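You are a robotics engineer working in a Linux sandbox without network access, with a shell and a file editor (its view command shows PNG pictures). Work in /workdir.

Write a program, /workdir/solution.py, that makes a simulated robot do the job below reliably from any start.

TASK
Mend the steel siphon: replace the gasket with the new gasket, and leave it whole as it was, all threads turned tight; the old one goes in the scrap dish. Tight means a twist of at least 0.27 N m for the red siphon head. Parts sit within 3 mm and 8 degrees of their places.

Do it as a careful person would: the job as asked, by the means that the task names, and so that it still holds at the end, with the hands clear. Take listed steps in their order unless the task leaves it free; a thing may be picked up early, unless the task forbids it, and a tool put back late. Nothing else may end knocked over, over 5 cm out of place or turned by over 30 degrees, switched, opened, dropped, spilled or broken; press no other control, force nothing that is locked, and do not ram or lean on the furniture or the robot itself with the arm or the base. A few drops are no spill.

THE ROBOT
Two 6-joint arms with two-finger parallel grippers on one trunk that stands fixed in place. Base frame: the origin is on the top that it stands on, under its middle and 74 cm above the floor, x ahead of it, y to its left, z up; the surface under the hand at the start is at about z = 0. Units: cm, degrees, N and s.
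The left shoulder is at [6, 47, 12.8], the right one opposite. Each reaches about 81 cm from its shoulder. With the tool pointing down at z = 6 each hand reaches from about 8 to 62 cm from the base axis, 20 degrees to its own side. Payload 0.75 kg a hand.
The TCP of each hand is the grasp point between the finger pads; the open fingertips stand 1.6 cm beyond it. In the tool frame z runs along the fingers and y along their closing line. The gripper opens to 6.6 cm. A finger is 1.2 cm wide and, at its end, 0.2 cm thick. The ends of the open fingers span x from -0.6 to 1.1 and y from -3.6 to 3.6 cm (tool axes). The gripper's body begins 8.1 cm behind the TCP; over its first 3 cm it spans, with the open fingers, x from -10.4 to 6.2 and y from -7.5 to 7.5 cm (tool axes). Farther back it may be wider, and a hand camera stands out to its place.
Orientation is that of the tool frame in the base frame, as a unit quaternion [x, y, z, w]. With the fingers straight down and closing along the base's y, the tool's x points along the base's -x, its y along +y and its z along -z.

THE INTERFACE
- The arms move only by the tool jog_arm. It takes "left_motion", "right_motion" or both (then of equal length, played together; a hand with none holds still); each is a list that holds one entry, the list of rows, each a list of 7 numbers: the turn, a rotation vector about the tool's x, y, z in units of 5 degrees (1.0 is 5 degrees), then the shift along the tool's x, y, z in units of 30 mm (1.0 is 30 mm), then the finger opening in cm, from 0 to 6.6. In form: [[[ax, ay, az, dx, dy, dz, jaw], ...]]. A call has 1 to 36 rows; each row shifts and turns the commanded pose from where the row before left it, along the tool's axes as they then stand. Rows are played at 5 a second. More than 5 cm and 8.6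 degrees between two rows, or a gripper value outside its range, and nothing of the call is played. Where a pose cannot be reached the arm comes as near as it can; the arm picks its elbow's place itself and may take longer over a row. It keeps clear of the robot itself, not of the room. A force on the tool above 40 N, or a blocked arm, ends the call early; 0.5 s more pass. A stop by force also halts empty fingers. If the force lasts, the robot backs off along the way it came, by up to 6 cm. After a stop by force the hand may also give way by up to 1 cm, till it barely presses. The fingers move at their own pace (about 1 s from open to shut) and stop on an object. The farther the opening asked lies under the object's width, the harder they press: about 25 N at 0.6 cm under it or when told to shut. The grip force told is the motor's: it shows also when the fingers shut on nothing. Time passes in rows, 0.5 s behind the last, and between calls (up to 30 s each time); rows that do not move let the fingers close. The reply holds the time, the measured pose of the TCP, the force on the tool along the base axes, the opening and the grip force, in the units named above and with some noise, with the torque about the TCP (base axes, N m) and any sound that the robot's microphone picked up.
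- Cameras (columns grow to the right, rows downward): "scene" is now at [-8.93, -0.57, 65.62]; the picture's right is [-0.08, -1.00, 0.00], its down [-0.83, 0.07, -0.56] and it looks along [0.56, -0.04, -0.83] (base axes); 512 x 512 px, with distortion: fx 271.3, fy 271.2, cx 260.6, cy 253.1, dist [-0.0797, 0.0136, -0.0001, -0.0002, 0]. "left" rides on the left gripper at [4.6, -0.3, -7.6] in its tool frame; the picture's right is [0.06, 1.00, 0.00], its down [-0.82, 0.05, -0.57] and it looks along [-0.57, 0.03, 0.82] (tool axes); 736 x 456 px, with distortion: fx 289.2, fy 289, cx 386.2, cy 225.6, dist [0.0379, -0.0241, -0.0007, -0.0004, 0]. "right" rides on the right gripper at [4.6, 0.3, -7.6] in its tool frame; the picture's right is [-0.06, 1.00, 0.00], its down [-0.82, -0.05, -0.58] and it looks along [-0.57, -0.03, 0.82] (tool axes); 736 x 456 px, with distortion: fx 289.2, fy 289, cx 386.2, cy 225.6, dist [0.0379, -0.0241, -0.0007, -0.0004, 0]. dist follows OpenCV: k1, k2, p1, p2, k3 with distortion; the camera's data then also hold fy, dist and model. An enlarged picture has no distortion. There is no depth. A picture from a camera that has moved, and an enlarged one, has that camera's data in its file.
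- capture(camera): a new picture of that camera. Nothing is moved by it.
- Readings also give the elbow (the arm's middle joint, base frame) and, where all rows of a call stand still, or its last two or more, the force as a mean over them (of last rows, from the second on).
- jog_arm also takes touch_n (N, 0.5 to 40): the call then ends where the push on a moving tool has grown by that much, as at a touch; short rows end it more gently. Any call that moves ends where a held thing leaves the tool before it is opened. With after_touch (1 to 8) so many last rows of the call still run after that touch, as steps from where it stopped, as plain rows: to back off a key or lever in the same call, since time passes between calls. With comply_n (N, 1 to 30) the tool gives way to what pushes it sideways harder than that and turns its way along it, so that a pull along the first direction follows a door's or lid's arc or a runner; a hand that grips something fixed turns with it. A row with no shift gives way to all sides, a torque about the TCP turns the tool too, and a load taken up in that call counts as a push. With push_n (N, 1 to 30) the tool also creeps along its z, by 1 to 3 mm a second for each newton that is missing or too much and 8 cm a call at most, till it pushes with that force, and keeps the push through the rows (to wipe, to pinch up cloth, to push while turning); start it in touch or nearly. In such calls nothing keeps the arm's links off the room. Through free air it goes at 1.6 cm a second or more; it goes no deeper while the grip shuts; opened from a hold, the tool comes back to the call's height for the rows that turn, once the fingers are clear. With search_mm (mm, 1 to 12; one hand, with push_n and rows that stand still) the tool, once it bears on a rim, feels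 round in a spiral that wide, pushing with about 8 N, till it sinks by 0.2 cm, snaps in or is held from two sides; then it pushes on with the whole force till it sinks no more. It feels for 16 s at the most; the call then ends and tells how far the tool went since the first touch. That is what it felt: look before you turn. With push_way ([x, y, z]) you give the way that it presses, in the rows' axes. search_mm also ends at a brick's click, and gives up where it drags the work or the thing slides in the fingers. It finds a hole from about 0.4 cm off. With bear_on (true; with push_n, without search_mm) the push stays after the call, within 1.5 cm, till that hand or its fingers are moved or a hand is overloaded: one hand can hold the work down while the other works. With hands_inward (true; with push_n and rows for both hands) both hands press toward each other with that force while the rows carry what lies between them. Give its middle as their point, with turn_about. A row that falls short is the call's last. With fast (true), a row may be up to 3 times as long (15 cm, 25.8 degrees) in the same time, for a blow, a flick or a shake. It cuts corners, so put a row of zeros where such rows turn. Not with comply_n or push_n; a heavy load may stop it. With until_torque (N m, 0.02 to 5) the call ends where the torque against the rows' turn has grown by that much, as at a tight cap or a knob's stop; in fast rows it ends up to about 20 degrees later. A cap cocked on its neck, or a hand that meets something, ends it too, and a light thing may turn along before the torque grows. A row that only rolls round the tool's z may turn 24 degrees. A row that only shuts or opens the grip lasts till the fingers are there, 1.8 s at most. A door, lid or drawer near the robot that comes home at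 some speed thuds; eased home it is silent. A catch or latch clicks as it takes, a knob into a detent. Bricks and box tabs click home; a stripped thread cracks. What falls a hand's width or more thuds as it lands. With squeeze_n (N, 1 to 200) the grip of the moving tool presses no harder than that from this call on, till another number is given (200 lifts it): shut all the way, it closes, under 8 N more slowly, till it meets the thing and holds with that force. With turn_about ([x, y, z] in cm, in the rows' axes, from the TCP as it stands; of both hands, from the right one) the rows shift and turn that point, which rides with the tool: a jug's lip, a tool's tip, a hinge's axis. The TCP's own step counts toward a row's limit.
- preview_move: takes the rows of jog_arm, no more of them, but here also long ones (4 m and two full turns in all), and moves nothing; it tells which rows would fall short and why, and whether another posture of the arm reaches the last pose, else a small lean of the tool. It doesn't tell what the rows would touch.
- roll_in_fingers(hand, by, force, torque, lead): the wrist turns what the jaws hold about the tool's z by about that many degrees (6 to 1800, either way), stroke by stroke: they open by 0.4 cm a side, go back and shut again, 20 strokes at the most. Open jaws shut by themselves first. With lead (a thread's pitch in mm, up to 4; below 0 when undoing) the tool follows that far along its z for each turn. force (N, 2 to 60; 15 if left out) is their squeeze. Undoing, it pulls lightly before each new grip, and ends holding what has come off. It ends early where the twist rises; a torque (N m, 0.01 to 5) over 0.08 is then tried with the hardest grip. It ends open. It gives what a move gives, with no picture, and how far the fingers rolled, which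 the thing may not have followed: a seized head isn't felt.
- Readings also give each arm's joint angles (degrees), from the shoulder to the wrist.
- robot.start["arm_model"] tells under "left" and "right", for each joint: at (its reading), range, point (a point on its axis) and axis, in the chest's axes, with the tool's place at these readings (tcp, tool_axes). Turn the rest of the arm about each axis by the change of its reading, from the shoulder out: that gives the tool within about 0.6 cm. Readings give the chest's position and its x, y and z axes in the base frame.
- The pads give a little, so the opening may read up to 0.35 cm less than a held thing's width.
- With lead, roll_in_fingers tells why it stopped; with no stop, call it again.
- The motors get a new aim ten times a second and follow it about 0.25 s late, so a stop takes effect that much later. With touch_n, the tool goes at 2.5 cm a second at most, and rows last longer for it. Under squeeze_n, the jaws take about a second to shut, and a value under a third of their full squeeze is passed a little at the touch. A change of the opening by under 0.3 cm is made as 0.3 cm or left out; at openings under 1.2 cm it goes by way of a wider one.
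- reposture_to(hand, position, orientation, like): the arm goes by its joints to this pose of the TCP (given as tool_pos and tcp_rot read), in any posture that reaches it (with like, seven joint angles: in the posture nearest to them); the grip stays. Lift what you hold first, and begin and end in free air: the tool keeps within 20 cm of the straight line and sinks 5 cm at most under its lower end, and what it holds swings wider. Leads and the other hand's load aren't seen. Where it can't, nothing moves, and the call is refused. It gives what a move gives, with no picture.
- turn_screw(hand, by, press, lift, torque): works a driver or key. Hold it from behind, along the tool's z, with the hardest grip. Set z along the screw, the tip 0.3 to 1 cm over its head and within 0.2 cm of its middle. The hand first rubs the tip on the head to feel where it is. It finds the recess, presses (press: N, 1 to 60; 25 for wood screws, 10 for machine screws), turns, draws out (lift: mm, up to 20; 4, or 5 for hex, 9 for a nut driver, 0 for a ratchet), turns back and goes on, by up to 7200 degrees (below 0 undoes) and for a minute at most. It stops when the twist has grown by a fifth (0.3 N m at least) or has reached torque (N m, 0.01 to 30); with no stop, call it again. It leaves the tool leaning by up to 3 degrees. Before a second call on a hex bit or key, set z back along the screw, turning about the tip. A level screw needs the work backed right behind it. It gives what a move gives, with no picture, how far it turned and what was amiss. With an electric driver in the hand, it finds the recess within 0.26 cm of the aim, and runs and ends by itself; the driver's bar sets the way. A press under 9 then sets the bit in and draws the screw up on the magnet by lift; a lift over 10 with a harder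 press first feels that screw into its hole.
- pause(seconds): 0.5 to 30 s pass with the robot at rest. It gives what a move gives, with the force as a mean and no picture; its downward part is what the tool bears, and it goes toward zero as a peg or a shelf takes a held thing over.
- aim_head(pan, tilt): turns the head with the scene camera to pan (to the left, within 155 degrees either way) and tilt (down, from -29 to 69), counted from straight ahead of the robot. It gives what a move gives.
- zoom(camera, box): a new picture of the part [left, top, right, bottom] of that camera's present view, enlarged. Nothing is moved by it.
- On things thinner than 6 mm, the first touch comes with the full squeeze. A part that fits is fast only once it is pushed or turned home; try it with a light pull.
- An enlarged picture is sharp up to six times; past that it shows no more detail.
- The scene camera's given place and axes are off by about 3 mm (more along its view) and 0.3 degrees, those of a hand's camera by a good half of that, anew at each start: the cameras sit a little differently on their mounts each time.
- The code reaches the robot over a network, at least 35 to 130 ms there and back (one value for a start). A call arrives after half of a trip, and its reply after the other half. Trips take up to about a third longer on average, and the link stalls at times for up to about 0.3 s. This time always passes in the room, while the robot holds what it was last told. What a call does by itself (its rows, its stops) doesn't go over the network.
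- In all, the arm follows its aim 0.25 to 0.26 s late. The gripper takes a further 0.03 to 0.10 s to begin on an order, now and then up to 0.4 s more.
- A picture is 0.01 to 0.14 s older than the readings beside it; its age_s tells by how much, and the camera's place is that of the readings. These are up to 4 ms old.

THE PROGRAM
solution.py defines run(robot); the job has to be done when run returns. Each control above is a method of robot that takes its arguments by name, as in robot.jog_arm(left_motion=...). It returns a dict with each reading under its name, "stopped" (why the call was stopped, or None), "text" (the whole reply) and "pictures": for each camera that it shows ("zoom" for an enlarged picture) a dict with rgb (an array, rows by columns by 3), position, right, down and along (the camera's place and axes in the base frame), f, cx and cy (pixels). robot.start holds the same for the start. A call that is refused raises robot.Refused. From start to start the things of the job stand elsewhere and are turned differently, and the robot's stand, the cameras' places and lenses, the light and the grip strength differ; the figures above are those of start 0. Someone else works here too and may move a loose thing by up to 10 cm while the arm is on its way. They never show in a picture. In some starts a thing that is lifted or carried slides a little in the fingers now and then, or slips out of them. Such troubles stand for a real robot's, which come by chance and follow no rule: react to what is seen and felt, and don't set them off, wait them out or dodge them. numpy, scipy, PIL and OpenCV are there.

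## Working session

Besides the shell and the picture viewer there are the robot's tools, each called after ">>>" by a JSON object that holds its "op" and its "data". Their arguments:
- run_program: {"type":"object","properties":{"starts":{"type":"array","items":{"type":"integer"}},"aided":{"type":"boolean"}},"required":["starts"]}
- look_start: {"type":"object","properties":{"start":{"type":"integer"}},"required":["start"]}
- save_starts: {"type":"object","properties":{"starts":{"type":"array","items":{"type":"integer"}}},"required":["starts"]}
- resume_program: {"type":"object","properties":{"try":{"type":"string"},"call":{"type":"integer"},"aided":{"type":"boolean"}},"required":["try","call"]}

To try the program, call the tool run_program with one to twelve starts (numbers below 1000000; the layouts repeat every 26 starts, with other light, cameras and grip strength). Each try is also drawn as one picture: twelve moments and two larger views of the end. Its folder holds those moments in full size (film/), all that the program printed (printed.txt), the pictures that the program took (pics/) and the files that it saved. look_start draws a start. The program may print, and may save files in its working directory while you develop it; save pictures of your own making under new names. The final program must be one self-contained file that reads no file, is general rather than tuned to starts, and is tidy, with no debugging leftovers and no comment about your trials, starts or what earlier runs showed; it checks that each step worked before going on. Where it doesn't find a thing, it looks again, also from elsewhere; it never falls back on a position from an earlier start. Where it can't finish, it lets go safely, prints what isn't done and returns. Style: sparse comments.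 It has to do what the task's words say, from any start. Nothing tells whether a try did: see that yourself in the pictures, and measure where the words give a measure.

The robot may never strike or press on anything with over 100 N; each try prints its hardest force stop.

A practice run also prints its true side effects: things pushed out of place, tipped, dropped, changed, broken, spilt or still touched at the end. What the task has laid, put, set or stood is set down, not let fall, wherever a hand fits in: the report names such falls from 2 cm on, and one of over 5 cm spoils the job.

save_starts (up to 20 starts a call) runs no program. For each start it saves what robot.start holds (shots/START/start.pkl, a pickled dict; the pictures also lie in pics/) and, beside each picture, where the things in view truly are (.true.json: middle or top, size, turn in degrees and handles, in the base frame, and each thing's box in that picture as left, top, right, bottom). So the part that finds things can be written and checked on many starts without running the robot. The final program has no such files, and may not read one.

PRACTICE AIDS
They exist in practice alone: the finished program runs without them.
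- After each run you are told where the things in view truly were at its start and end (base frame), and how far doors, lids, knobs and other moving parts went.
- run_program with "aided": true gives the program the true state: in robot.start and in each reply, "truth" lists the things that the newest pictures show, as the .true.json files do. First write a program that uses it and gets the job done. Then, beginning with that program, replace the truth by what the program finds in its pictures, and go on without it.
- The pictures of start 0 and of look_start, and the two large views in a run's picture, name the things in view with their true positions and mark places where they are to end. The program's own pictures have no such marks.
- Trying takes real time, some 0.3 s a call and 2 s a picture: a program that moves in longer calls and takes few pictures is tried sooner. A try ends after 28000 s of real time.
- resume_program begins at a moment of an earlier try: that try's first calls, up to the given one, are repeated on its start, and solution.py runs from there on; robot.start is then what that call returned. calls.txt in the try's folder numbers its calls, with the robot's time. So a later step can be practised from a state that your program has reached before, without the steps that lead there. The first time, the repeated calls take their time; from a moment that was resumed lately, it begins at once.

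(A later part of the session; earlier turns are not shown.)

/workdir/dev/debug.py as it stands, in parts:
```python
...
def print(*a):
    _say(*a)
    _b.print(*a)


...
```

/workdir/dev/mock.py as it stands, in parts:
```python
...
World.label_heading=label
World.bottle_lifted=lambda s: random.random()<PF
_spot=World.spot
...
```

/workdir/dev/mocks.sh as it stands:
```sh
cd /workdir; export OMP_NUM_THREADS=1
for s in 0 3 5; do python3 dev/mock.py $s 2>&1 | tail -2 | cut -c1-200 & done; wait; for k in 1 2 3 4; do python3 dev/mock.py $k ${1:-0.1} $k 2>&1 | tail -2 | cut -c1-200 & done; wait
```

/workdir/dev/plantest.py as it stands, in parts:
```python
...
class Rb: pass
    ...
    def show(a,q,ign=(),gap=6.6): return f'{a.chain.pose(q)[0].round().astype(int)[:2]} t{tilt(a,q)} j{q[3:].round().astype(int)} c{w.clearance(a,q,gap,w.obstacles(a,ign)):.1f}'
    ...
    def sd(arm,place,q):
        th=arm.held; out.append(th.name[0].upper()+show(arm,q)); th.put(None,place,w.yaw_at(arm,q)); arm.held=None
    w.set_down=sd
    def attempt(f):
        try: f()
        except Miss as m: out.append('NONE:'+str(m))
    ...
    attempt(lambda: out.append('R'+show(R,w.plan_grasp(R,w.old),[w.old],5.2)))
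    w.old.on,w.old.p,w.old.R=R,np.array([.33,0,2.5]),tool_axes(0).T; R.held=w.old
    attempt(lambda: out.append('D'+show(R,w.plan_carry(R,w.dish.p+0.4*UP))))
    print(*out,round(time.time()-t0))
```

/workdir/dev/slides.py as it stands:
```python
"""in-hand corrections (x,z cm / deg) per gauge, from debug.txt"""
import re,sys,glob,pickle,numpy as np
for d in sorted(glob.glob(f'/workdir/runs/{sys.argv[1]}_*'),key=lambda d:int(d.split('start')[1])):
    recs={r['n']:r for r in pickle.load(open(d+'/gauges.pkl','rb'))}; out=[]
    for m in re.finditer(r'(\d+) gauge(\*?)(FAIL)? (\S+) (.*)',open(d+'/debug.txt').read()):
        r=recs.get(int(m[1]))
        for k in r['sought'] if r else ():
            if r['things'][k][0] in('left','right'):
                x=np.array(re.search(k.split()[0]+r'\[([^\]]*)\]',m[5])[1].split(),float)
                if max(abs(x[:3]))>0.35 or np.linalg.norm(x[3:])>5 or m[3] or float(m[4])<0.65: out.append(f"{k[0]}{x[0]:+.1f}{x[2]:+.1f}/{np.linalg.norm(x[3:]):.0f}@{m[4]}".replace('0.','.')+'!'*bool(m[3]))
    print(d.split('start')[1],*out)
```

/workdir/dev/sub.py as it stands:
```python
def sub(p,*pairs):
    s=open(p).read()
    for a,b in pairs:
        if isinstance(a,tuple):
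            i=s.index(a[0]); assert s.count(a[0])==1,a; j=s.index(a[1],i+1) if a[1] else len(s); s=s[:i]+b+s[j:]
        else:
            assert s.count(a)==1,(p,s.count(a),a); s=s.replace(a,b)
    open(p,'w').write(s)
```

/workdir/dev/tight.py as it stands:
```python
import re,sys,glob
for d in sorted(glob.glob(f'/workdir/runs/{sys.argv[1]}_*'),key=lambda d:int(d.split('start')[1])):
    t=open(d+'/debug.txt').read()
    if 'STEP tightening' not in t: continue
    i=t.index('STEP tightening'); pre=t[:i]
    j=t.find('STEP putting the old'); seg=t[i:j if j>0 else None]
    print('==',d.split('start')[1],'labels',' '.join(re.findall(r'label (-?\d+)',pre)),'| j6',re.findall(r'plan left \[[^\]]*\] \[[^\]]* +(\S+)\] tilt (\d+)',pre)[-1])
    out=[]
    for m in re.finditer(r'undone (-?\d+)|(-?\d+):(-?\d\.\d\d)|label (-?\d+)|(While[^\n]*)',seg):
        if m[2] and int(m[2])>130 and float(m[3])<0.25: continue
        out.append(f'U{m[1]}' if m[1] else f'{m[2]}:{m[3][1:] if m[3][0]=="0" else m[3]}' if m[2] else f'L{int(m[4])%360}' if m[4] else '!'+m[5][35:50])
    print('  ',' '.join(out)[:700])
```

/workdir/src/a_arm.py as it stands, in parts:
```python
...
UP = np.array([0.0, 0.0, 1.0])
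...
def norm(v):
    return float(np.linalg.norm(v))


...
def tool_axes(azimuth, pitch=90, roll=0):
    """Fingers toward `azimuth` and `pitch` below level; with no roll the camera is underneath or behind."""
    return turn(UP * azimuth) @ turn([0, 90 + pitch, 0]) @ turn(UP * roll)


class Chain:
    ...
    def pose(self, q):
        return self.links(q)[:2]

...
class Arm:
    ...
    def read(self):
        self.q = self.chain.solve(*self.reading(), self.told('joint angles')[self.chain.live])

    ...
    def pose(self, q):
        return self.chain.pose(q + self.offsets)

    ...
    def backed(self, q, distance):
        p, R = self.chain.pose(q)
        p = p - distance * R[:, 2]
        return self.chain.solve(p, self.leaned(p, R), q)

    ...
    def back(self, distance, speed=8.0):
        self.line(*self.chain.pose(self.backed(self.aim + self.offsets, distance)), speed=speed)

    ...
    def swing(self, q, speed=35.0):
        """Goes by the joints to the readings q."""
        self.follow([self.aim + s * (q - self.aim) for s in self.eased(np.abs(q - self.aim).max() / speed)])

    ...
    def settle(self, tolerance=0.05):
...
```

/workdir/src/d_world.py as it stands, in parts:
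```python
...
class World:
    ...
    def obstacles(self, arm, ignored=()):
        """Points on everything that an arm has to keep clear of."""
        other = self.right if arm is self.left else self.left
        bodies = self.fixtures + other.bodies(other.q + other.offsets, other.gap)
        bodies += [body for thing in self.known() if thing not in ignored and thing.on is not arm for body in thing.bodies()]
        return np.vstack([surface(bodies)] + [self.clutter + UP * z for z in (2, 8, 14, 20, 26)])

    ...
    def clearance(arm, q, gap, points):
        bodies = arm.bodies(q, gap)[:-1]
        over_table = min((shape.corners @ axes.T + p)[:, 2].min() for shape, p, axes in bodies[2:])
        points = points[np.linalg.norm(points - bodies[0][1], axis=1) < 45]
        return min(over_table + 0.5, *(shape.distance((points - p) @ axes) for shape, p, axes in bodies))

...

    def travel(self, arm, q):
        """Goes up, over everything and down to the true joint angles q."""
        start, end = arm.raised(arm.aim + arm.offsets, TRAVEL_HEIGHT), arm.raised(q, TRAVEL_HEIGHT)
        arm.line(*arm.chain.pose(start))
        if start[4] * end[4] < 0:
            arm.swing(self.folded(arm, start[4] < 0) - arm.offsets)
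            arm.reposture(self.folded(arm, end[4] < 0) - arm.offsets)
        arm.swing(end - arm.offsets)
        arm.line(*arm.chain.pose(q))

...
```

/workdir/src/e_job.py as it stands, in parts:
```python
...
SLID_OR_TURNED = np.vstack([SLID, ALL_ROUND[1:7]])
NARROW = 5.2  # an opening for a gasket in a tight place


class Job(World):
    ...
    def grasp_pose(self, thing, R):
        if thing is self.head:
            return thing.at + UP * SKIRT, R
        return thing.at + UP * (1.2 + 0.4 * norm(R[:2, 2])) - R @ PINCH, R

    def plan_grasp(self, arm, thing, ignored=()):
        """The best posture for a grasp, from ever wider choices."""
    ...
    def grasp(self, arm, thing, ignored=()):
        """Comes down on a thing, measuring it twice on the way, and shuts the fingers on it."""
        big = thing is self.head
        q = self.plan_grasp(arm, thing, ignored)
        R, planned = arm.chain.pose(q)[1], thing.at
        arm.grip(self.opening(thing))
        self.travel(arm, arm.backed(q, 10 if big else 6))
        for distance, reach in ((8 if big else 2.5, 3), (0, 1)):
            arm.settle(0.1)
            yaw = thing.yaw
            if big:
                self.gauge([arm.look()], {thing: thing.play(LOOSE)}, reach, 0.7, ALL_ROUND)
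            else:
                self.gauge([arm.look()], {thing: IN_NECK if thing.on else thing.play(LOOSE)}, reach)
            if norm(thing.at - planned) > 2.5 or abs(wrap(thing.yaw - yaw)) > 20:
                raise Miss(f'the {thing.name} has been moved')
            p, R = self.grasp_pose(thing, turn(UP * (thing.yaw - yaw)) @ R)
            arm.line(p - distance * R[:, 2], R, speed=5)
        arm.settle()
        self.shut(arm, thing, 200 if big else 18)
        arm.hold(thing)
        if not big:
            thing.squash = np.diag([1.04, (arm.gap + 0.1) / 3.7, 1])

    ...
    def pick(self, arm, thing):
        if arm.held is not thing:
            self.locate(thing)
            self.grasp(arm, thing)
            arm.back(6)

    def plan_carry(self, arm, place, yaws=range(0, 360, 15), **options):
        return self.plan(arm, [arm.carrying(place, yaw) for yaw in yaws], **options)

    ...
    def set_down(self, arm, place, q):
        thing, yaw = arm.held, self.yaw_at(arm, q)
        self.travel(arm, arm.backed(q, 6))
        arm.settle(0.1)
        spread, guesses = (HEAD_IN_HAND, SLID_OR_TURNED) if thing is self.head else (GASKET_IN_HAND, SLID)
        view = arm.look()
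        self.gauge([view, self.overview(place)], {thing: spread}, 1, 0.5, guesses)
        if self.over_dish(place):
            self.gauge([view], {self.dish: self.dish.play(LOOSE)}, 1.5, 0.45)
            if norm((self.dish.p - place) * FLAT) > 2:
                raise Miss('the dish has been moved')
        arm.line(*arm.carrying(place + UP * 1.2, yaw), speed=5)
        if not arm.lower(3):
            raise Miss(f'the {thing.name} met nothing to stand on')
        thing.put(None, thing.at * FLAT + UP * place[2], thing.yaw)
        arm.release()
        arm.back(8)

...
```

View /workdir/pics/m.png

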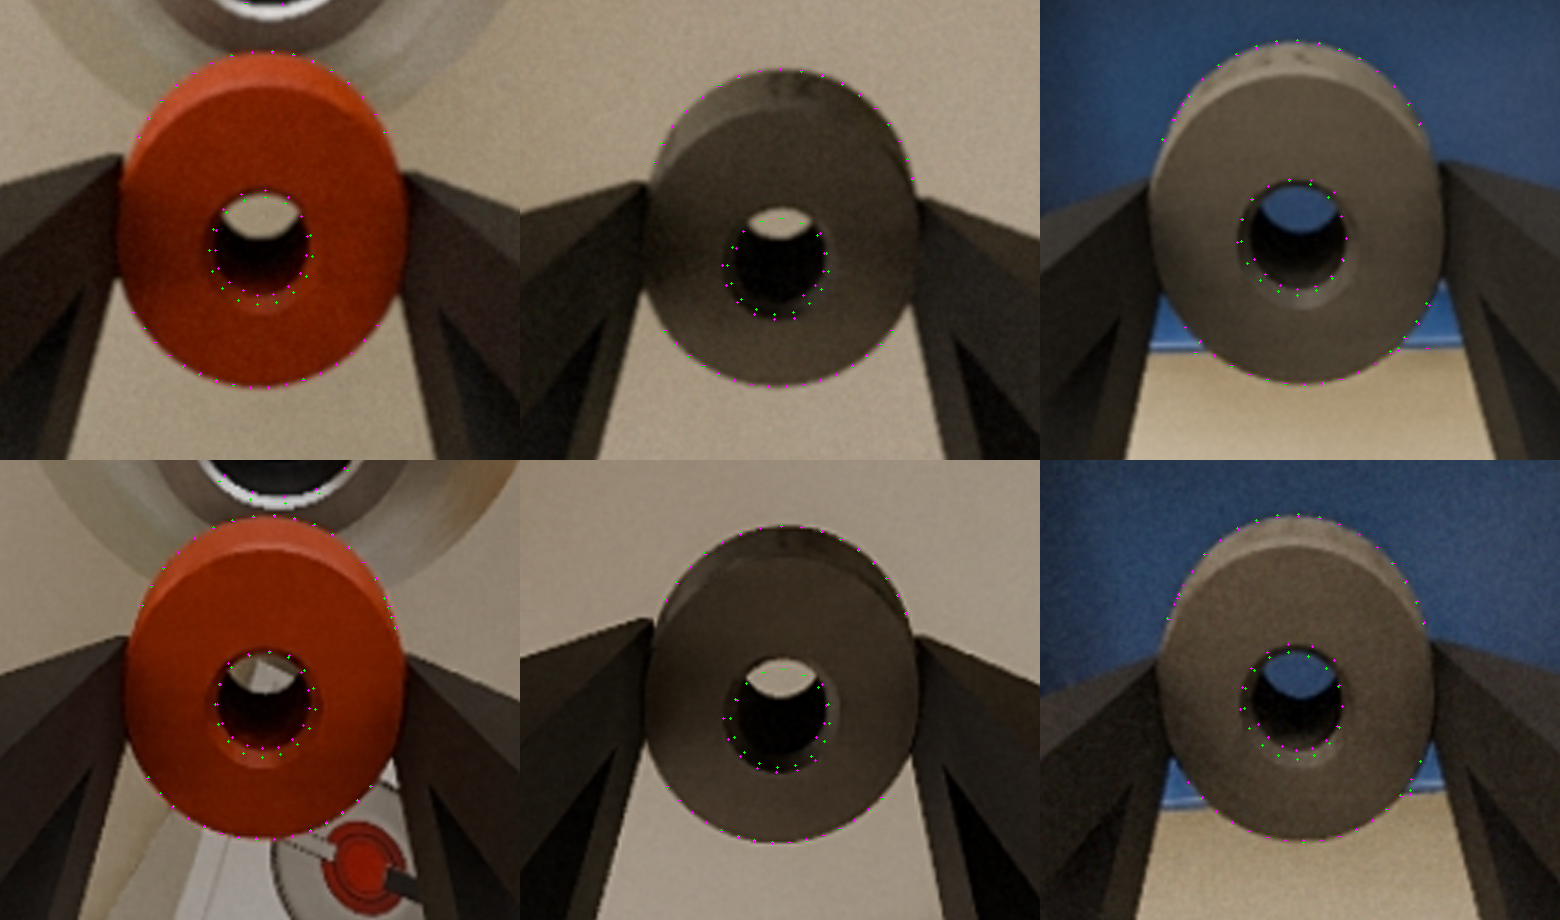

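```bash
cd /workdir && export OMP_NUM_THREADS=1 && cat > /tmp/e4.py <<'E'
exec(open('/workdir/dev/sub.py').read())
sub('/workdir/src/e_job.py',
("np.diag([1.04, (arm.gap + 0.1) / 3.7, 1])","np.diag([1, arm.gap / 3.7, 1])"),
("UP * (1.2 + 0.4 * norm(R[:2, 2]))","UP * ((1.2 if thing.on else 1.05) + 0.4 * norm(R[:2, 2]))"),
("""            self.grasp(arm, thing)
            arm.back(6)
""","""            self.grasp(arm, thing)
            arm.back(CLEAR)
"""),
("""        self.travel(arm, arm.backed(q, 6))
        arm.settle(0.1)
        spread,""","""        over = arm.backed(q, CLEAR)
        if thing is not self.head and self.free_way(arm, over):
            arm.swing(over - arm.offsets)
        else:
            self.travel(arm, over)
        arm.settle(0.1)
        spread,"""),
("NARROW = 5.2  # an opening for a gasket in a tight place\n","NARROW = 5.2  # an opening for a gasket in a tight place\nCLEAR = 4.6  # how high a thing is lifted to pass over the dish's rim\n"),
)
sub('/workdir/src/d_world.py',
("""    def travel(self, arm, q):
""","""    def free_way(self, arm, q):
        \"\"\"Whether an arm with a small thing in its fingers can go straight to the true joint angles q.\"\"\"
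        points, steps = self.obstacles(arm), np.linspace(arm.aim + arm.offsets, q, 25)
        return all(self.clearance(arm, step, arm.gap, points) > 2 and arm.chain.pose(step)[0][2] > 6.2 for step in steps)

    def travel(self, arm, q):
"""))
sub('/workdir/dev/plantest.py',
("th=arm.held; out.append(","th=arm.held; out.append("),
("    attempt(lambda: out.append('D'+show(R,w.plan_carry(R,w.dish.p+0.4*UP))))\n","""    attempt(lambda: out.append('D'+show(R,w.plan_carry(R,w.dish.p+0.4*UP))))
    R.aim=R.backed(qr,CLEAR); R.link.state['right_finger_gap']=3.1; out.append(w.free_way(R,R.backed(w.plan_carry(R,w.dish.p+0.4*UP),CLEAR)))
"""),
("    w.old.on,w.old.p,w.old.R=R,np.array([.33,0,2.5]),tool_axes(0).T; R.held=w.old\n","    qr=w.plan_grasp(R,w.old); w.old.on,w.old.p,w.old.R=R,np.array([.33,0,2.35]),tool_axes(0).T; R.held=w.old\n"))
E
python3 /tmp/e4.py; (python3 dev/plantest.py $(seq 0 2 25) > /tmp/p0 & python3 dev/plantest.py $(seq 1 2 25) > /tmp/p1; wait); cat /tmp/p0 /tmp/p1 | sed 's/  */ /g' | sed 's/ [0-9]* H.*N\[/ N[/' | cut -c1-170
```

```text
0 N[18 18] t0 j[ 0 49 -38] c2.6 H[ 5 17] t0 j[ 0 49 33] c4.9 R[13 -4] t0 j[ 0 59 -40] c2.4 D[ 20 -23] t0 j[ 0 48 31] c1.9 False 2
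2 N[18 27] t0 j[ 0 46 14] c3.5 H[12 14] t0 j[ 0 51 -10] c4.4 R[27 -4] t0 j[ 0 64 33] c2.0 D[ 13 -10] t0 j[ 0 55 79] c1.9 False 2
nospot new gasket
4 N[31 18] t15 j[11 67 39] c2.6 H[ 5 20] t0 j[ 0 48 -12] c4.0 R[14 -5] t15 j[ 11 41 -36] c3.5 D[ 21 -23] t0 j[ 0 48 73] c1.9 True 2
6 N[10 1] t10 j[ -8 71 -49] c0.3 H[ 7 17] t0 j[ 0 49 12] c3.6 R[ 14 -14] t15 j[-20 44 -97] c3.7 D[ 0 -16] t0 j[ 0 50 -79] c1.9 True 5
8 N[25 36] t0 j[ 0 45 0] c4.1 H[13 20] t0 j[ 0 48 -15] c4.1 R[13 -2] t15 j[-2 41 8] c2.2 D[ 21 -14] t0 j[ 0 53 51] c1.9 False 2
10 N[10 25] t0 j[ 0 45 5] c4.7 H[13 12] t0 j[ 0 53 -12] c3.1 R[11 -6] t15 j[17 62 67] c3.4 D[23 -6] t0 j[ 0 61 52] c2.0 True 2
12 N[19 16] t15 j[ 20 41 105] c1.7 H[ 5 20] t0 j[ 0 48 3] c4.7 R[12 -6] t0 j[ 0 57 -113] c2.5 D[ 7 -21] t0 j[ 0 47 -76] c1.9 True 2
14 N[15 25] t0 j[ 0 46 -96] c3.3 H[ 5 17] t0 j[ 0 49 -57] c4.2 R[30 -6] t0 j[ 0 64 74] c2.8 D[ 17 -14] t0 j[ 0 52 56] c1.9 False 2
16 N[11 17] t0 j[ 0 48 -39] c3.1 H[30 49] t0 j[ 0 47 54] c3.6 R[14 3] t0 j[ 0 69 6] c1.8 D[ 14 -14] t0 j[ 0 51 -75] c1.9 True 2
18 N[ 7 27] t0 j[ 0 46 -3] c5.5 H[10 14] t0 j[ 0 51 -113] c4.4 R[ 10 -11] t0 j[ 0 52 -127] c2.8 D[ 23 -21] t0 j[ 0 50 12] c1.7 False 2
20 N[ 7 23] t0 j[ 0 46 -2] c4.1 H[ 6 12] t0 j[ 0 52 -75] c2.3 R[36 0] t0 j[ 0 79 -3] c3.6 D[22 -6] t0 j[ 0 60 99] c1.8 False 3
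22 N[25 16] t15 j[-7 33 21] c1.2 H[ 9 17] t0 j[ 0 49 -6] c3.7 R[13 -2] t0 j[ 0 62 -129] c2.6 D[ 23 -13] t0 j[ 0 55 18] c1.8 False 1
24 N[15 28] t0 j[ 0 45 50] c3.6 H[ 5 18] t0 j[ 0 48 -12] c3.7 R[14 -5] t15 j[ 11 41 -36] c3.4 D[ 26 -20] t0 j[ 0 51 53] c1.9 False 2
1 N[ 5 18] t0 j[ 0 48 -74] c3.7 H[16 21] t0 j[ 0 48 -37] c4.0 R[12 5] t0 j[ 0 71 -81] c1.7 D[ 14 -13] t0 j[ 0 52 62] c1.7 False 2
3 N[ 5 20] t0 j[ 0 47 2] c3.9 H[ 7 11] t0 j[ 0 53 -77] c1.6 R[15 -3] t30 j[-8 17 11] c3.8 D[ 21 -22] t0 j[ 0 48 59] c2.0 False 2
5 N[ 9 19] t0 j[ 0 47 -96] c3.0 H[42 9] t0 j[ 0 72 1] c4.8 R[30 -2] t0 j[ 0 70 107] c3.7 D[ 16 -15] t0 j[ 0 51 42] c1.8 False 2
7 N[21 22] t0 j[ 0 48 134] c1.1 H[ 6 18] t0 j[ 0 48 15] c4.6 R[14 3] t0 j[ 0 69 6] c1.7 D[ 22 -11] t0 j[ 0 55 -84] c1.9 False 2
9 N[14 20] t0 j[ 0 47 -1] c5.4 H[34 49] t0 j[ 0 48 25] c3.8 R[16 3] t15 j[-1 46 4] c3.5 D[ 12 -13] t0 j[ 0 52 66] c2.0 True 2
11 N[14 22] t0 j[ 0 46 -3] c4.2 H[13 9] t0 j[ 0 55 -11] c3.4 R[12 -6] t0 j[ 0 57 96] c3.4 D[27 -6] t0 j[ 0 63 78] c1.9 True 2
13 N[20 22] t0 j[ 0 47 -29] c3.3 H[ 5 18] t0 j[ 0 48 -12] c3.7 R[14 6] t0 j[ 0 74 22] c3.9 D[ 19 -10] t0 j[ 0 55 70] c1.7 False 2
15 N[ 6 31] t0 j[ 0 47 0] c3.7 H[ 7 17] t0 j[ 0 49 12] c4.0 R[15 0] t15 j[ 5 43 -15] c3.4 D[ 14 -16] t0 j[ 0 50 60] c2.0 True 2
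17 N[17 21] t15 j[ -19 35 -120] c1.9 H[ 5 17] t0 j[ 0 49 33] c3.6 R[32 0] t0 j[ 0 73 106] c3.4 D[ 22 -13] t0 j[ 0 54 34] c1.7 True 2
19 N[22 18] t0 j[ 0 50 46] c2.9 H[ 6 18] t0 j[ 0 48 15] c4.6 R[15 5] t0 j[ 0 72 -70] c3.6 D[ 16 -11] t0 j[ 0 54 59] c1.8 True 2
21 N[21 39] t0 j[ 0 46 -1] c4.2 H[10 15] t0 j[ 0 50 7] c5.0 R[13 -4] t0 j[ 0 59 -40] c2.5 D[ 32 -18] t0 j[ 0 56 33] c1.9 False 1
23 N[ 0 27] t0 j[ 0 45 17] c4.1 H[ 5 15] t0 j[ 0 50 33] c3.3 R[10 -4] t0 j[ 0 59 -36] c1.5 D[22 -9] t0 j[ 0 58 82] c1.9 False 1
25 N[ 8 17] t0 j[ 0 48 -123] c3.5 H[37 2] t0 j[ 0 78 -5] c4.3 R[13 -3] t0 j[ 0 60 -129] c2.9 D[ 12 -19] t0 j[ 0 48 -87] c2.0 True 2
```

```bash
cd /workdir && export OMP_NUM_THREADS=1 && cat > /tmp/e5.py <<'E'
exec(open('/workdir/dev/sub.py').read())
sub('/workdir/src/e_job.py',
("arm.back(CLEAR)","arm.back(6)"),
(("        over = arm.backed(q, CLEAR)","        arm.settle(0.1)\n        spread,"),"        self.travel(arm, arm.backed(q, 6))\n"),
("CLEAR = 4.6  # how high a thing is lifted to pass over the dish's rim\n",""))
sub('/workdir/src/d_world.py',(("    def free_way(","    def travel("),""))
sub('/workdir/dev/plantest.py',(("    R.aim=R.backed(qr","    print(*out"),""))
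sub('/workdir/dev/mock.py',("World.bottle_lifted=","World.align_scene=lambda s: None\nWorld.bottle_lifted="))
E
python3 /tmp/e5.py; ./mk.sh; dev/mocks.sh 0.06
```

```text
built
The gasket is replaced, the head is tight and the old gasket is in the dish.
clock 630 jogs 352
The gasket is replaced, the head is tight and the old gasket is in the dish.
clock 632 jogs 351
The gasket is replaced, the head is tight and the old gasket is in the dish.
clock 632 jogs 351
Not done: taking the head off, lifting the dip tube out, taking the old gasket out, fitting the new gasket, putting the dip tube back, putting the head on, tightening the head, putting the old gasket 
clock 353 jogs 188
The gasket is replaced, the head is tight and the old gasket is in the dish.
clock 736 jogs 398
The gasket is replaced, the head is tight and the old gasket is in the dish.
clock 786 jogs 418
Not done: finding the parts, taking the head off, lifting the dip tube out, taking the old gasket out, fitting the new gasket, putting the dip tube back, putting the head on, tightening the head, putt
clock 238 jogs 163
```

```bash
cd /workdir && export OMP_NUM_THREADS=1 && python3 dev/mock.py 1 0.06 1 2>&1 | cut -c1-120
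```

```text
While taking the head off: the fingers shut to 0.0 cm, not on the head.
While fitting the new gasket: the new gasket did not show as expected.
While tightening the head: the left arm stopped: force.
The gasket is replaced, the head is tight and the old gasket is in the dish.
clock 736 jogs 398
```

```bash
cd /workdir && export OMP_NUM_THREADS=1 && (python3 dev/mock.py 2 0.06 2 2>&1 | cut -c1-120 > /tmp/p0 & python3 dev/mock.py 3 0.06 3 2>&1 | cut -c1-120 > /tmp/p1; wait; cat /tmp/p0 /tmp/p1)
```

```text
While taking the head off: the fingers shut to 0.0 cm, not on the head.
While taking the head off: the head slipped out of the left hand.
While taking the head off: the fingers shut to 3.5 cm, not on the head.
While taking the head off: the fingers shut to 3.5 cm, not on the head.
While taking the head off: the fingers shut to 3.5 cm, not on the head.
Not done: taking the head off, lifting the dip tube out, taking the old gasket out, fitting the new gasket, putting the 
clock 353 jogs 188
While taking the old gasket out: the left arm stopped: force.
While putting the old gasket in the dish: the old gasket did not show as expected.
While putting the old gasket in the dish: the scrap dish did not show as expected.
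While putting the old gasket in the dish: the old gasket slipped out of the right hand.
While putting the old gasket in the dish: the old gasket slipped out of the right hand.
The gasket is replaced, the head is tight and the old gasket is in the dish.
clock 786 jogs 418
```

>>> {"op": "run_program", "data": {"starts": [30,32,33,34,35,36,37,38,39,40,41,42]}}

```text
start 30: the program ran to its end; ended at 884 s after 654 calls; force stops 0; side effects: none; picture: runs/032_start30/film.png
truly, at the start (base frame, cm): new gasket middle [29.9, 18.2, 0.8], turned -175.0 degrees; red siphon head middle [20.6, 9.5, 21.1], turned -90.0 degrees; scrap dish top [20.6, -22.8, 0.4], turned -107.0 degrees; steel siphon bottle middle [20.6, 10.0, 9.3], turned -90.0 degrees; tube stand middle [25.6, 30.0, 3.8], turned -90.0 degrees; leaflet middle [46.7, 43.7, 13.3], turned -92.0 degrees; scrap dish middle [20.6, -22.8, 1.3], turned -107.0 degrees
truly, at the end (base frame, cm): red siphon head middle [20.8, 10.2, 21.1], turned -90.0 degrees; gasket middle [20.4, -22.7, 1.2], turned 123.0 degrees; scrap dish top [20.7, -22.7, 0.4], turned -107.0 degrees; leaflet middle [46.7, 43.7, 13.3], turned -92.0 degrees; tube stand middle [25.6, 30.0, 3.8], turned -90.0 degrees; scrap dish middle [20.7, -22.7, 1.3], turned -107.0 degrees
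The gasket is replaced, the head is tight and the old gasket is in the dish.

start 32: the program ran to its end; ended at 933 s after 672 calls; force stops 0; side effects: none; picture: runs/032_start32/film.png
truly, at the start (base frame, cm): new gasket middle [10.8, 1.3, 0.8], turned 77.0 degrees; red siphon head middle [20.6, -0.5, 21.1], turned -90.0 degrees; scrap dish top [0.1, -16.2, 0.4], turned -92.0 degrees; leaflet middle [45.3, 31.0, 13.3], turned -100.0 degrees; steel siphon bottle middle [20.6, 0.0, 9.3], turned -90.0 degrees; tube stand middle [25.6, 20.0, 3.8], turned -90.0 degrees
truly, at the end (base frame, cm): 
The gasket is replaced, the head is tight and the old gasket is in the dish.

start 33: the program ran to its end; ended at 892 s after 629 calls; force stops 0; side effects: none; picture: runs/032_start33/film.png
truly, at the start (base frame, cm): new gasket middle [21.5, 21.3, 0.8], turned 50.0 degrees; red siphon head middle [25.6, 9.5, 21.1], turned -90.0 degrees; scrap dish top [22.3, -11.4, 0.4], turned -124.0 degrees; steel siphon bottle middle [25.6, 10.0, 9.3], turned -90.0 degrees; tube stand middle [30.6, 30.0, 3.8], turned -90.0 degrees; leaflet middle [49.4, 49.3, 13.3], turned -86.0 degrees
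truly, at the end (base frame, cm): red siphon head middle [25.6, 10.1, 21.1], turned -87.0 degrees; gasket middle [22.4, -11.1, 1.2], turned -82.0 degrees; scrap dish top [22.4, -11.4, 0.4], turned -124.0 degrees; leaflet middle [49.4, 49.3, 13.3], turned -86.0 degrees; tube stand middle [30.6, 30.0, 3.8], turned -90.0 degrees
The gasket is replaced, the head is tight and the old gasket is in the dish.

start 34: the program ran to its end; ended at 901 s after 634 calls; force stops 0; side effects: none; picture: runs/032_start34/film.png
truly, at the start (base frame, cm): new gasket middle [24.8, 36.4, 0.8], turned -150.0 degrees; red siphon head middle [25.6, 4.5, 21.1], turned -90.0 degrees; scrap dish top [21.3, -14.0, 0.4], turned -71.0 degrees; tube stand middle [30.6, 25.0, 3.8], turned -90.0 degrees; steel siphon bottle middle [25.6, 5.0, 9.3], turned -90.0 degrees; leaflet middle [50.9, 40.4, 13.3], turned -81.0 degrees
truly, at the end (base frame, cm): red siphon head middle [25.8, 4.4, 21.1], turned -83.0 degrees; gasket middle [21.5, -14.2, 1.2], turned 60.0 degrees; scrap dish top [21.3, -14.0, 0.4], turned -71.0 degrees; leaflet middle [50.9, 40.4, 13.3], turned -81.0 degrees; tube stand middle [30.6, 25.0, 3.8], turned -90.0 degrees
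The gasket is replaced, the head is tight and the old gasket is in the dish.

start 35: the program ran to its end; ended at 921 s after 660 calls; force stops 0; side effects: none; picture: runs/032_start35/film.png
truly, at the start (base frame, cm): new gasket middle [14.3, 20.9, 0.8], turned 16.0 degrees; red siphon head middle [30.6, 9.5, 21.1], turned -90.0 degrees; scrap dish top [11.9, -12.7, 0.4], turned -76.0 degrees; tube stand middle [35.6, 30.0, 3.8], turned -90.0 degrees; steel siphon bottle middle [30.6, 10.0, 9.3], turned -90.0 degrees; leaflet middle [54.7, 48.6, 13.3], turned -83.0 degrees
truly, at the end (base frame, cm): red siphon head middle [30.5, 10.1, 21.1], turned -92.0 degrees; gasket middle [11.6, -12.7, 1.2], turned 168.0 degrees; scrap dish top [11.9, -12.5, 0.4], turned -77.0 degrees; leaflet middle [54.7, 48.6, 13.3], turned -83.0 degrees; tube stand middle [35.6, 30.0, 3.8], turned -90.0 degrees
While fitting the new gasket: the new gasket did not show as expected.
The gasket is replaced, the head is tight and the old gasket is in the dish.

start 36: the program ran to its end; ended at 915 s after 625 calls; force stops 0; side effects: none; picture: runs/032_start36/film.png
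truly, at the start (base frame, cm): new gasket middle [10.0, 25.7, 0.8], turned 48.0 degrees; red siphon head middle [30.6, 9.5, 21.1], turned -90.0 degrees; scrap dish top [23.2, -5.6, 0.4], turned -74.0 degrees; steel siphon bottle middle [30.6, 10.0, 9.3], turned -90.0 degrees; tube stand middle [35.6, 30.0, 3.8], turned -90.0 degrees
truly, at the end (base frame, cm): red siphon head middle [30.7, 9.8, 21.1], turned -83.0 degrees; gasket middle [23.6, -5.8, 1.2], turned -152.0 degrees; scrap dish top [23.2, -5.6, 0.4], turned -74.0 degrees; leaflet middle [55.4, 46.6, 13.3], turned -96.0 degrees; tube stand middle [35.6, 30.0, 3.8], turned -90.0 degrees
The gasket is replaced, the head is tight and the old gasket is in the dish.

start 37: the program ran to its end; ended at 876 s after 639 calls; force stops 0; side effects: none; picture: runs/032_start37/film.png
truly, at the start (base frame, cm): new gasket middle [14.1, 22.3, 0.8], turned 47.0 degrees; red siphon head middle [30.6, 9.5, 21.1], turned -90.0 degrees; scrap dish top [26.3, -6.2, 0.4], turned -109.0 degrees; steel siphon bottle middle [30.6, 10.0, 9.3], turned -90.0 degrees; tube stand middle [35.6, 30.0, 3.8], turned -90.0 degrees
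truly, at the end (base frame, cm): red siphon head middle [30.6, 9.5, 21.1], turned -93.0 degrees; gasket middle [26.7, -6.2, 1.2], turned -87.0 degrees; scrap dish top [26.3, -6.2, 0.4], turned -109.0 degrees; leaflet middle [54.6, 51.5, 13.3], turned -91.0 degrees; tube stand middle [35.6, 30.0, 3.8], turned -90.0 degrees
The gasket is replaced, the head is tight and the old gasket is in the dish.

start 38: the program ran to its end; ended at 1034 s after 718 calls; force stops 0; side effects: none; picture: runs/032_start38/film.png
truly, at the start (base frame, cm): new gasket middle [18.8, 15.5, 0.8], turned -143.0 degrees; red siphon head middle [20.6, 4.5, 21.1], turned -90.0 degrees; scrap dish top [7.0, -21.4, 0.4], turned -102.0 degrees; tube stand middle [25.6, 25.0, 3.8], turned -90.0 degrees; steel siphon bottle middle [20.6, 5.0, 9.3], turned -90.0 degrees; leaflet middle [43.2, 38.6, 13.3], turned -85.0 degrees
truly, at the end (base frame, cm): red siphon head middle [20.4, 4.6, 21.1], turned -95.0 degrees; gasket middle [7.1, -21.5, 1.2], turned 150.0 degrees; scrap dish top [7.0, -21.6, 0.4], turned -102.0 degrees; leaflet middle [43.2, 38.6, 13.3], turned -85.0 degrees; tube stand middle [25.6, 25.0, 3.8], turned -90.0 degrees
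While fitting the new gasket: the new gasket did not show as expected.
While putting the old gasket in the dish: the old gasket did not show as expected.
While putting the old gasket in the dish: the old gasket is not in the dish.
The gasket is replaced, the head is tight and the old gasket is in the dish.

start 39: the program ran to its end; ended at 909 s after 694 calls; force stops 0; side effects: none; picture: runs/032_start39/film.png
truly, at the start (base frame, cm): new gasket middle [20.0, 22.1, 0.8], turned 65.0 degrees; red siphon head middle [30.6, 9.5, 21.1], turned -90.0 degrees; scrap dish top [18.8, -10.5, 0.4], turned -99.0 degrees; tube stand middle [35.6, 30.0, 3.8], turned -90.0 degrees; steel siphon bottle middle [30.6, 10.0, 9.3], turned -90.0 degrees; leaflet middle [57.7, 38.5, 13.3], turned -83.0 degrees
truly, at the end (base frame, cm): red siphon head middle [30.7, 12.3, 21.1], turned -90.0 degrees; gasket middle [19.0, -10.3, 1.2], turned 155.0 degrees; scrap dish top [18.8, -10.4, 0.4], turned -99.0 degrees; tube stand middle [35.6, 30.0, 3.8], turned -90.0 degrees; leaflet middle [57.7, 38.5, 13.3], turned -83.0 degrees; steel siphon bottle middle [30.7, 12.8, 9.3], turned -89.0 degrees
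The gasket is replaced, the head is tight and the old gasket is in the dish.

start 40: the program ran to its end; ended at 883 s after 637 calls; force stops 0; side effects: none; picture: runs/032_start40/film.png
truly, at the start (base frame, cm): new gasket middle [14.8, 25.0, 0.8], turned 5.0 degrees; red siphon head middle [20.6, 4.5, 21.1], turned -90.0 degrees; scrap dish top [17.2, -14.3, 0.4], turned -78.0 degrees; tube stand middle [25.6, 25.0, 3.8], turned -90.0 degrees; leaflet middle [44.4, 33.8, 13.3], turned -96.0 degrees; steel siphon bottle middle [20.6, 5.0, 9.3], turned -90.0 degrees
truly, at the end (base frame, cm): red siphon head middle [20.6, 4.6, 21.1], turned -87.0 degrees; gasket middle [17.2, -14.5, 1.2], turned -120.0 degrees; scrap dish top [17.2, -14.2, 0.4], turned -78.0 degrees; leaflet middle [44.4, 33.8, 13.3], turned -96.0 degrees; tube stand middle [25.6, 25.0, 3.8], turned -90.0 degrees
The gasket is replaced, the head is tight and the old gasket is in the dish.

start 41: the program ran to its end; ended at 993 s after 709 calls; force stops 0; side effects: none; picture: runs/032_start41/film.png
truly, at the start (base frame, cm): new gasket middle [5.9, 31.3, 0.8], turned -154.0 degrees; red siphon head middle [25.6, 9.5, 21.1], turned -90.0 degrees; scrap dish top [14.3, -15.7, 0.4], turned -75.0 degrees; tube stand middle [30.6, 30.0, 3.8], turned -90.0 degrees; leaflet middle [50.7, 40.0, 13.3], turned -96.0 degrees; steel siphon bottle middle [25.6, 10.0, 9.3], turned -90.0 degrees
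truly, at the end (base frame, cm): red siphon head middle [25.5, 9.6, 21.1], turned -93.0 degrees; gasket middle [14.0, -15.7, 1.2], turned 180.0 degrees; scrap dish top [14.3, -15.7, 0.4], turned -75.0 degrees; leaflet middle [50.7, 40.0, 13.3], turned -96.0 degrees; tube stand middle [30.6, 30.0, 3.8], turned -90.0 degrees
While putting the dip tube back: the dip tube missed the hole.
While putting the dip tube back: the dip tube missed the hole.
While putting the dip tube back: the dip tube missed the hole.
The gasket is replaced, the head is tight and the old gasket is in the dish.

start 42: the program ran to its end; ended at 910 s after 659 calls; force stops 0; side effects: none; picture: runs/032_start42/film.png
truly, at the start (base frame, cm): new gasket middle [10.7, 16.9, 0.8], turned 90.0 degrees; red siphon head middle [25.6, 9.5, 21.1], turned -90.0 degrees; scrap dish top [14.5, -14.6, 0.4], turned -123.0 degrees; steel siphon bottle middle [25.6, 10.0, 9.3], turned -90.0 degrees; tube stand middle [30.6, 30.0, 3.8], turned -90.0 degrees; leaflet middle [51.7, 40.2, 13.3], turned -90.0 degrees
truly, at the end (base frame, cm): red siphon head middle [25.5, 9.5, 21.1], turned -90.0 degrees; gasket middle [14.3, -14.5, 1.2], turned -88.0 degrees; scrap dish top [14.6, -14.6, 0.4], turned -123.0 degrees; leaflet middle [51.7, 40.2, 13.3], turned -90.0 degrees; tube stand middle [30.6, 30.0, 3.8], turned -90.0 degrees
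While putting the dip tube back: the dip tube missed the hole.
The gasket is replaced, the head is tight and the old gasket is in the dish.
```

```bash
cd /workdir; export OMP_NUM_THREADS=1; python3 dev/tight.py 032 | grep -v "^==" | sed 's/.*U[0-9]* \([0-9]*:[.0-9]* \)\{1,2\}L[0-9]* U[0-9]* //' | cut -c1-200; for s in 41 42; do echo == $s; sed -n '/STEP fitting/,/STEP putting the head/p' runs/032_start$s/debug.txt | grep -v "plan " | cut -c1-190 | tail -n +4; done
```

```text
35:.13 29:.14 23:.17 17:.26 13:.32 9:.37 5:.43 1:.52 -3:.40 -7:.50 -11:.59 -15:.56 L185 U-4
35:.17 29:.12 23:.24 17:.36 13:.39 9:.52 5:.56 1:.67 L189 U3
38:.15 32:.18 26:.13 20:.20 14:.36 10:.42 6:.55 2:.57 -2:.63 L184 U-0
35:.19 29:.15 23:.20 17:.34 13:.44 9:.42 5:.48 1:.55 -3:.54 -7:.62 L182 U4
45:.16 35:.21 29:.19 23:.16 17:.22 11:.35 7:.41 3:.31 -1:.52 -5:.59 -9:.48 -13:.54 L182 U-3
44:.15 35:.15 29:.14 23:.25 17:.38 13:.38 9:.35 5:.45 1:.50 -3:.54 -7:.59 -11:.63 L185 U4
51:.13 35:.19 29:.16 23:.24 17:.35 13:.42 9:.53 5:.58 1:.57 -3:.62 L180 U-0
35:.19 29:.16 23:.22 17:.31 13:.40 9:.52 5:.58 1:.63 -3:.64 L179 U-1
35:.16 29:.13 23:.19 17:.31 13:.37 9:.46 5:.56 1:.59 -3:.59 L217 U-1 L218 U-1 -39:.41 L181 U-1
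35:.18 29:.18 23:.22 17:.31 13:.39 9:.51 5:.56 1:.59 -3:.55 L181 U4
43:.18 35:.12 29:.14 23:.22 17:.36 13:.44 9:.50 5:.59 1:.62 -3:.67 L178 U-1
42:.17 35:.19 29:.15 23:.24 17:.34 13:.42 9:.57 5:.60 1:.59 -3:.60 L180 U-0
== 41
294 shut new gasket 3.25 14.4 err [-.09 -.07 -.02] [-.05 -.05 -.06]
304 gauge 0.79 bottle[.12 .08 0 0 0 0] left[-.30 -.11 -.12 0 -.01 .39] new[-.14 .01 .08 1.63 -2.77 0]
311 gauge 0.79 bottle[.06 .04 0 0 0 0] left[-.01 .05 .06 -.04 -.03 -.22] new[.09 -.01 -.08 .37 3.10 0]
327 gauge 0.84 bottle[-.11 .08 0 0 0 0] left[0 .03 .03 -.01 .03 -.13] new[-.02 .01 .15 2.19 1.32 0]
344 gauge 0.88 bottle[.06 .02 0 0 0 0] left[-.01 .09 .08 -.01 -.05 .03] new[-.02 0 -.06 -.01 -.40 0]
344 STEP putting the dip tube back 494 01:19:24
355 gauge 0.64 bottle[-.09 -.13 0 0 0 0] right[0 .01 -.03 -.04 .07 -.07] dip[-.03 0 .03 0 .27 .37] new[0 0 -.05 0 0 0]
362 gauge 0.69 bottle[.05 .01 0 0 0 0] right[0 .11 .06 .11 .10 -.26] dip[-.01 .02 .01 0 -.03 -.61] new[0 0 .03 0 0 0]
366 gauge 0.67 bottle[-.03 .01 0 0 0 0] right[-.02 .06 .02 .12 .08 .01] dip[.01 0 -.01 0 -.01 0] new[0 0 .03 0 0 0]
While putting the dip tube back: the dip tube missed the hole.
373 STEP putting the dip tube back 528 01:20:59
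381 gauge 0.65 bottle[.07 .07 0 0 0 0] right[-.12 .19 -.03 .49 .03 -.56] dip[-.03 0 .03 0 -.05 .03] new[0 0 -.04 0 0 0]
388 gauge 0.71 bottle[-.01 0 0 0 0 0] right[-.02 0 -.02 -.04 -.11 .15] dip[.01 0 0 0 .08 -.03] new[0 -.01 -.04 0 0 0]
391 gauge 0.69 bottle[.03 -.02 0 0 0 0] right[0 0 -.02 .05 -.01 -.01] dip[0 0 0 0 -.05 .03] new[0 .01 -.03 0 0 0]
While putting the dip tube back: the dip tube missed the hole.
398 STEP putting the dip tube back 551 01:22:10
406 gauge 0.63 bottle[.06 .05 0 0 0 0] right[-.16 .15 -.20 .12 -.34 -.13] dip[0 0 0 0 .33 .02] new[.01 0 -.03 0 0 0]
413 gauge 0.7 bottle[-.01 -.03 0 0 0 0] right[.02 -.01 -.03 -.09 -.04 -.02] dip[-.01 0 .02 0 .02 -.06] new[.01 .01 .01 0 0 0]
While putting the dip tube back: the dip tube missed the hole.
420 STEP putting the dip tube back 572 01:23:00
426 gauge 0.62 bottle[-.01 .03 0 0 0 0] right[.09 0 -.12 -.28 .09 .30] dip[.03 0 -.04 0 .26 -.07] new[.01 0 .07 0 0 0]
433 gauge 0.65 bottle[-.02 -.03 0 0 0 0] right[0 .01 -.01 0 .07 .08] dip[-.02 -.01 .02 0 -.13 .11] new[0 0 .01 0 0 0]
440 gauge 0.69 bottle[.03 .02 0 0 0 0] right[.01 0 0 -.01 .01 -.01] dip[0 .01 0 0 .06 -.08] new[0 0 .01 0 0 0]
456 gauge 0.82 bottle[.06 .01 0 0 0 0] right[.14 -.07 -.26 -.48 .54 .48] dip[.05 -.01 -.12 0 0 0]
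456 STEP putting the head on 608 01:24:44
== 42
291 shut new gasket 3.09 14.6 err [-.09 -.02 .01] [-.08 .02 -.02]
301 gauge 0.78 bottle[-.02 -.01 0 0 0 0] left[-.02 .19 -.39 -.13 .17 -.48] new[.08 0 .01 .51 -2.26 0]
306 gauge 0.83 bottle[.02 .04 0 0 0 0] left[0 .07 .02 -.08 -.02 .23] new[.05 0 -.05 .47 1.74 0]
315 gauge 0.84 bottle[-.02 -.02 0 0 0 0] left[-.01 .02 .03 -.11 .08 -.05] new[0 0 .02 1.43 1.25 0]
332 gauge 0.87 bottle[0 -.02 0 0 0 0] left[0 .06 .06 .06 -.04 .01] new[0 0 -.05 1.05 .76 0]
332 STEP putting the dip tube back 473 01:18:39
343 gauge 0.68 bottle[-.13 .13 0 0 0 0] right[-.05 -.01 0 .09 .05 -.02] dip[0 0 0 0 .31 -.01] new[-.01 .02 .02 0 0 0]
349 gauge 0.66 bottle[.05 .01 0 0 0 0] right[-.02 .06 .05 .18 .02 -.13] dip[0 0 .01 0 -.01 .01] new[0 .01 -.01 0 0 0]
352 gauge 0.66 bottle[0 .01 0 0 0 0] right[-.02 .02 .02 .10 .01 -.07] dip[.01 0 -.01 0 .03 0] new[0 0 -.01 0 0 0]
358 gauge 0.65 bottle[0 0 0 0 0 0] right[0 .01 .01 .11 -.07 -.16] dip[-.02 0 .03 0 -.07 -.01] new[0 0 0 0 0 0]
365 gauge 0.66 bottle[0 -.01 0 0 0 0] right[-.02 0 0 .07 .02 -.07] dip[.02 0 -.03 0 .03 -.01] new[0 0 .01 0 0 0]
While putting the dip tube back: the dip tube missed the hole.
372 STEP putting the dip tube back 511 01:20:14
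380 gauge 0.71 bottle[0 -.02 0 0 0 0] right[-.09 -.06 .06 -.01 -.08 .02] dip[-.02 .01 .03 0 .19 .01] new[0 0 -.02 0 0 0]
387 gauge 0.66 bottle[.04 -.01 0 0 0 0] right[-.02 .02 .02 .10 .02 -.08] dip[-.01 0 .01 0 .04 0] new[0 0 .01 0 0 0]
391 gauge 0.64 bottle[.03 -.01 0 0 0 0] right[0 .03 .03 .05 -.04 -.14] dip[.01 0 -.02 0 .01 -.01] new[0 0 .01 0 0 0]
398 gauge 0.65 bottle[-.04 0 0 0 0 0] right[-.01 -.02 -.02 .05 -.05 -.03] dip[0 0 .01 0 .02 0] new[0 0 0 0 0 0]
412 gauge 0.87 bottle[.09 -.10 0 0 0 0] right[0 .08 .03 -.12 -.53 -.10] dip[-.01 0 .06 0 0 0]
412 STEP putting the head on 548 01:21:55
```

```bash
cd /workdir && echo == 39; grep -o "STEP [a-z ]*\|^[0-9]* gauge[^b]*bottle\[[^]]*\]" runs/032_start39/debug.txt | awk '/STEP/{print; next} {gsub(/bottle\[/,""); if ($4*$4+$5*$5>0.06) print}'; echo == 38; sed -n '/STEP putting the old/,$p' runs/032_start38/debug.txt | cut -c1-170
```

```text
== 39
STEP finding the parts 
STEP taking the head off 
41 gauge 0.99 -.14 .27 0 0 0 0]
101 gauge 0.99 .08 .49 0 0 0 0]
119 gauge 0.99 .06 .42 0 0 0 0]
136 gauge 0.94 .08 .62 0 0 0 0]
155 gauge 1.0 0 .78 0 0 0 0]
STEP lifting the dip tube out 
206 gauge 0.74 .17 .26 0 0 0 0]
STEP taking the old gasket out 
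STEP fitting the new gasket 
STEP putting the dip tube back 
STEP putting the head on 
STEP tightening the head 
STEP putting the old gasket in the dish 
== 38
label -181 undone -1 602 STEP putting the old gasket in the dish 859 01:30:37
604 plan right [11.72 -6.71  2.35] [  82.   20.  104.   -0.   56. -113.] tilt 0 0.4s
605 plan right [11.72 -6.71  2.35] [  82.   20.  104.   -0.   56. -113.] tilt 0 0.3s
613 gauge 0.77 bottle[.03 0 0 0 0 0] old[.05 .88 0 0 0 0] right[0 -.44 -.27 -.30 .60 -.37]
615 gaugeFAIL 0.54 bottle[.07 .01 0 0 0 0] old[-.11 0 0 0 0 0] right[.01 -.03 -.02 .04 .03 -.05]
While putting the old gasket in the dish: the old gasket did not show as expected.
624 STEP putting the old gasket in the dish 900 01:31:15
626 plan right [11.77 -5.83  2.35] [  82.   21.  102.   -0.   57. -113.] tilt 0 0.4s
627 plan right [11.77 -5.83  2.35] [  82.   21.  102.   -0.   57. -113.] tilt 0 0.3s
636 gauge 0.78 bottle[.03 0 0 0 0 0] old[-.15 .01 0 0 0 0] right[.07 -.18 -.13 .10 .17 -.49]
640 gauge 0.59 bottle[0 0 0 0 0 0] old[-.11 -.02 0 0 0 0] right[0 .06 .05 .03 .04 0]
646 shut old gasket 3.06 15.6 err [.03 .07 -.10] [-.08 -.02 -.10]
647 plan right [  6.95 -21.97   2.65] [ 88.  -5. 139.   0.  47. -77.] tilt 0 0.1s
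654 gauge 0.84 bottle[0 0 0 0 0 0] right[-.13 .17 .23 -.63 1.49 1.16] old[.12 -.02 -.38 .47 .62 0]
654 gauge 0.97 bottle[0 0 0 0 0 0] scrap[-.05 .03 0 0 0 -.16] right[0 0 -.01 .09 -.03 -.01]
While putting the old gasket in the dish: the old gasket is not in the dish.
674 STEP putting the old gasket in the dish 971 01:32:32
676 plan right [  7.02 -22.01   2.75] [ 88.  -5. 139.  -0.  47. -77.] tilt 0 0.4s
677 plan right [  7.02 -22.01   2.75] [ 88.  -5. 139.  -0.  47. -77.] tilt 0 0.4s
683 gauge 0.82 bottle[0 0 0 0 0 0] old[-.05 -.01 0 0 0 0] right[-.22 -.21 .25 .54 -.98 -.03]
686 gauge 0.71 bottle[0 0 0 0 0 0] old[.01 .08 0 0 0 0] right[0 .03 .05 -.17 -.19 .02]
692 shut old gasket 3.06 17.3 err [-.04 -.05 -.03] [-.07 -.01 -.02]
693 plan right [  6.61 -21.38   2.73] [ 89.  -4. 137.   0.  47. -76.] tilt 0 0.1s
702 gauge* 0.8 bottle[0 0 0 0 0 0] right[0 .02 -.04 -.04 .32 .09] old[.06 -.02 -.11 .37 .59 0]
702 gauge 0.97 bottle[0 0 0 0 0 0] scrap[-.01 .02 0 0 0 -.08] right[0 0 -.01 .02 -.01 0]
The gasket is replaced, the head is tight and the old gasket is in the dish.
```

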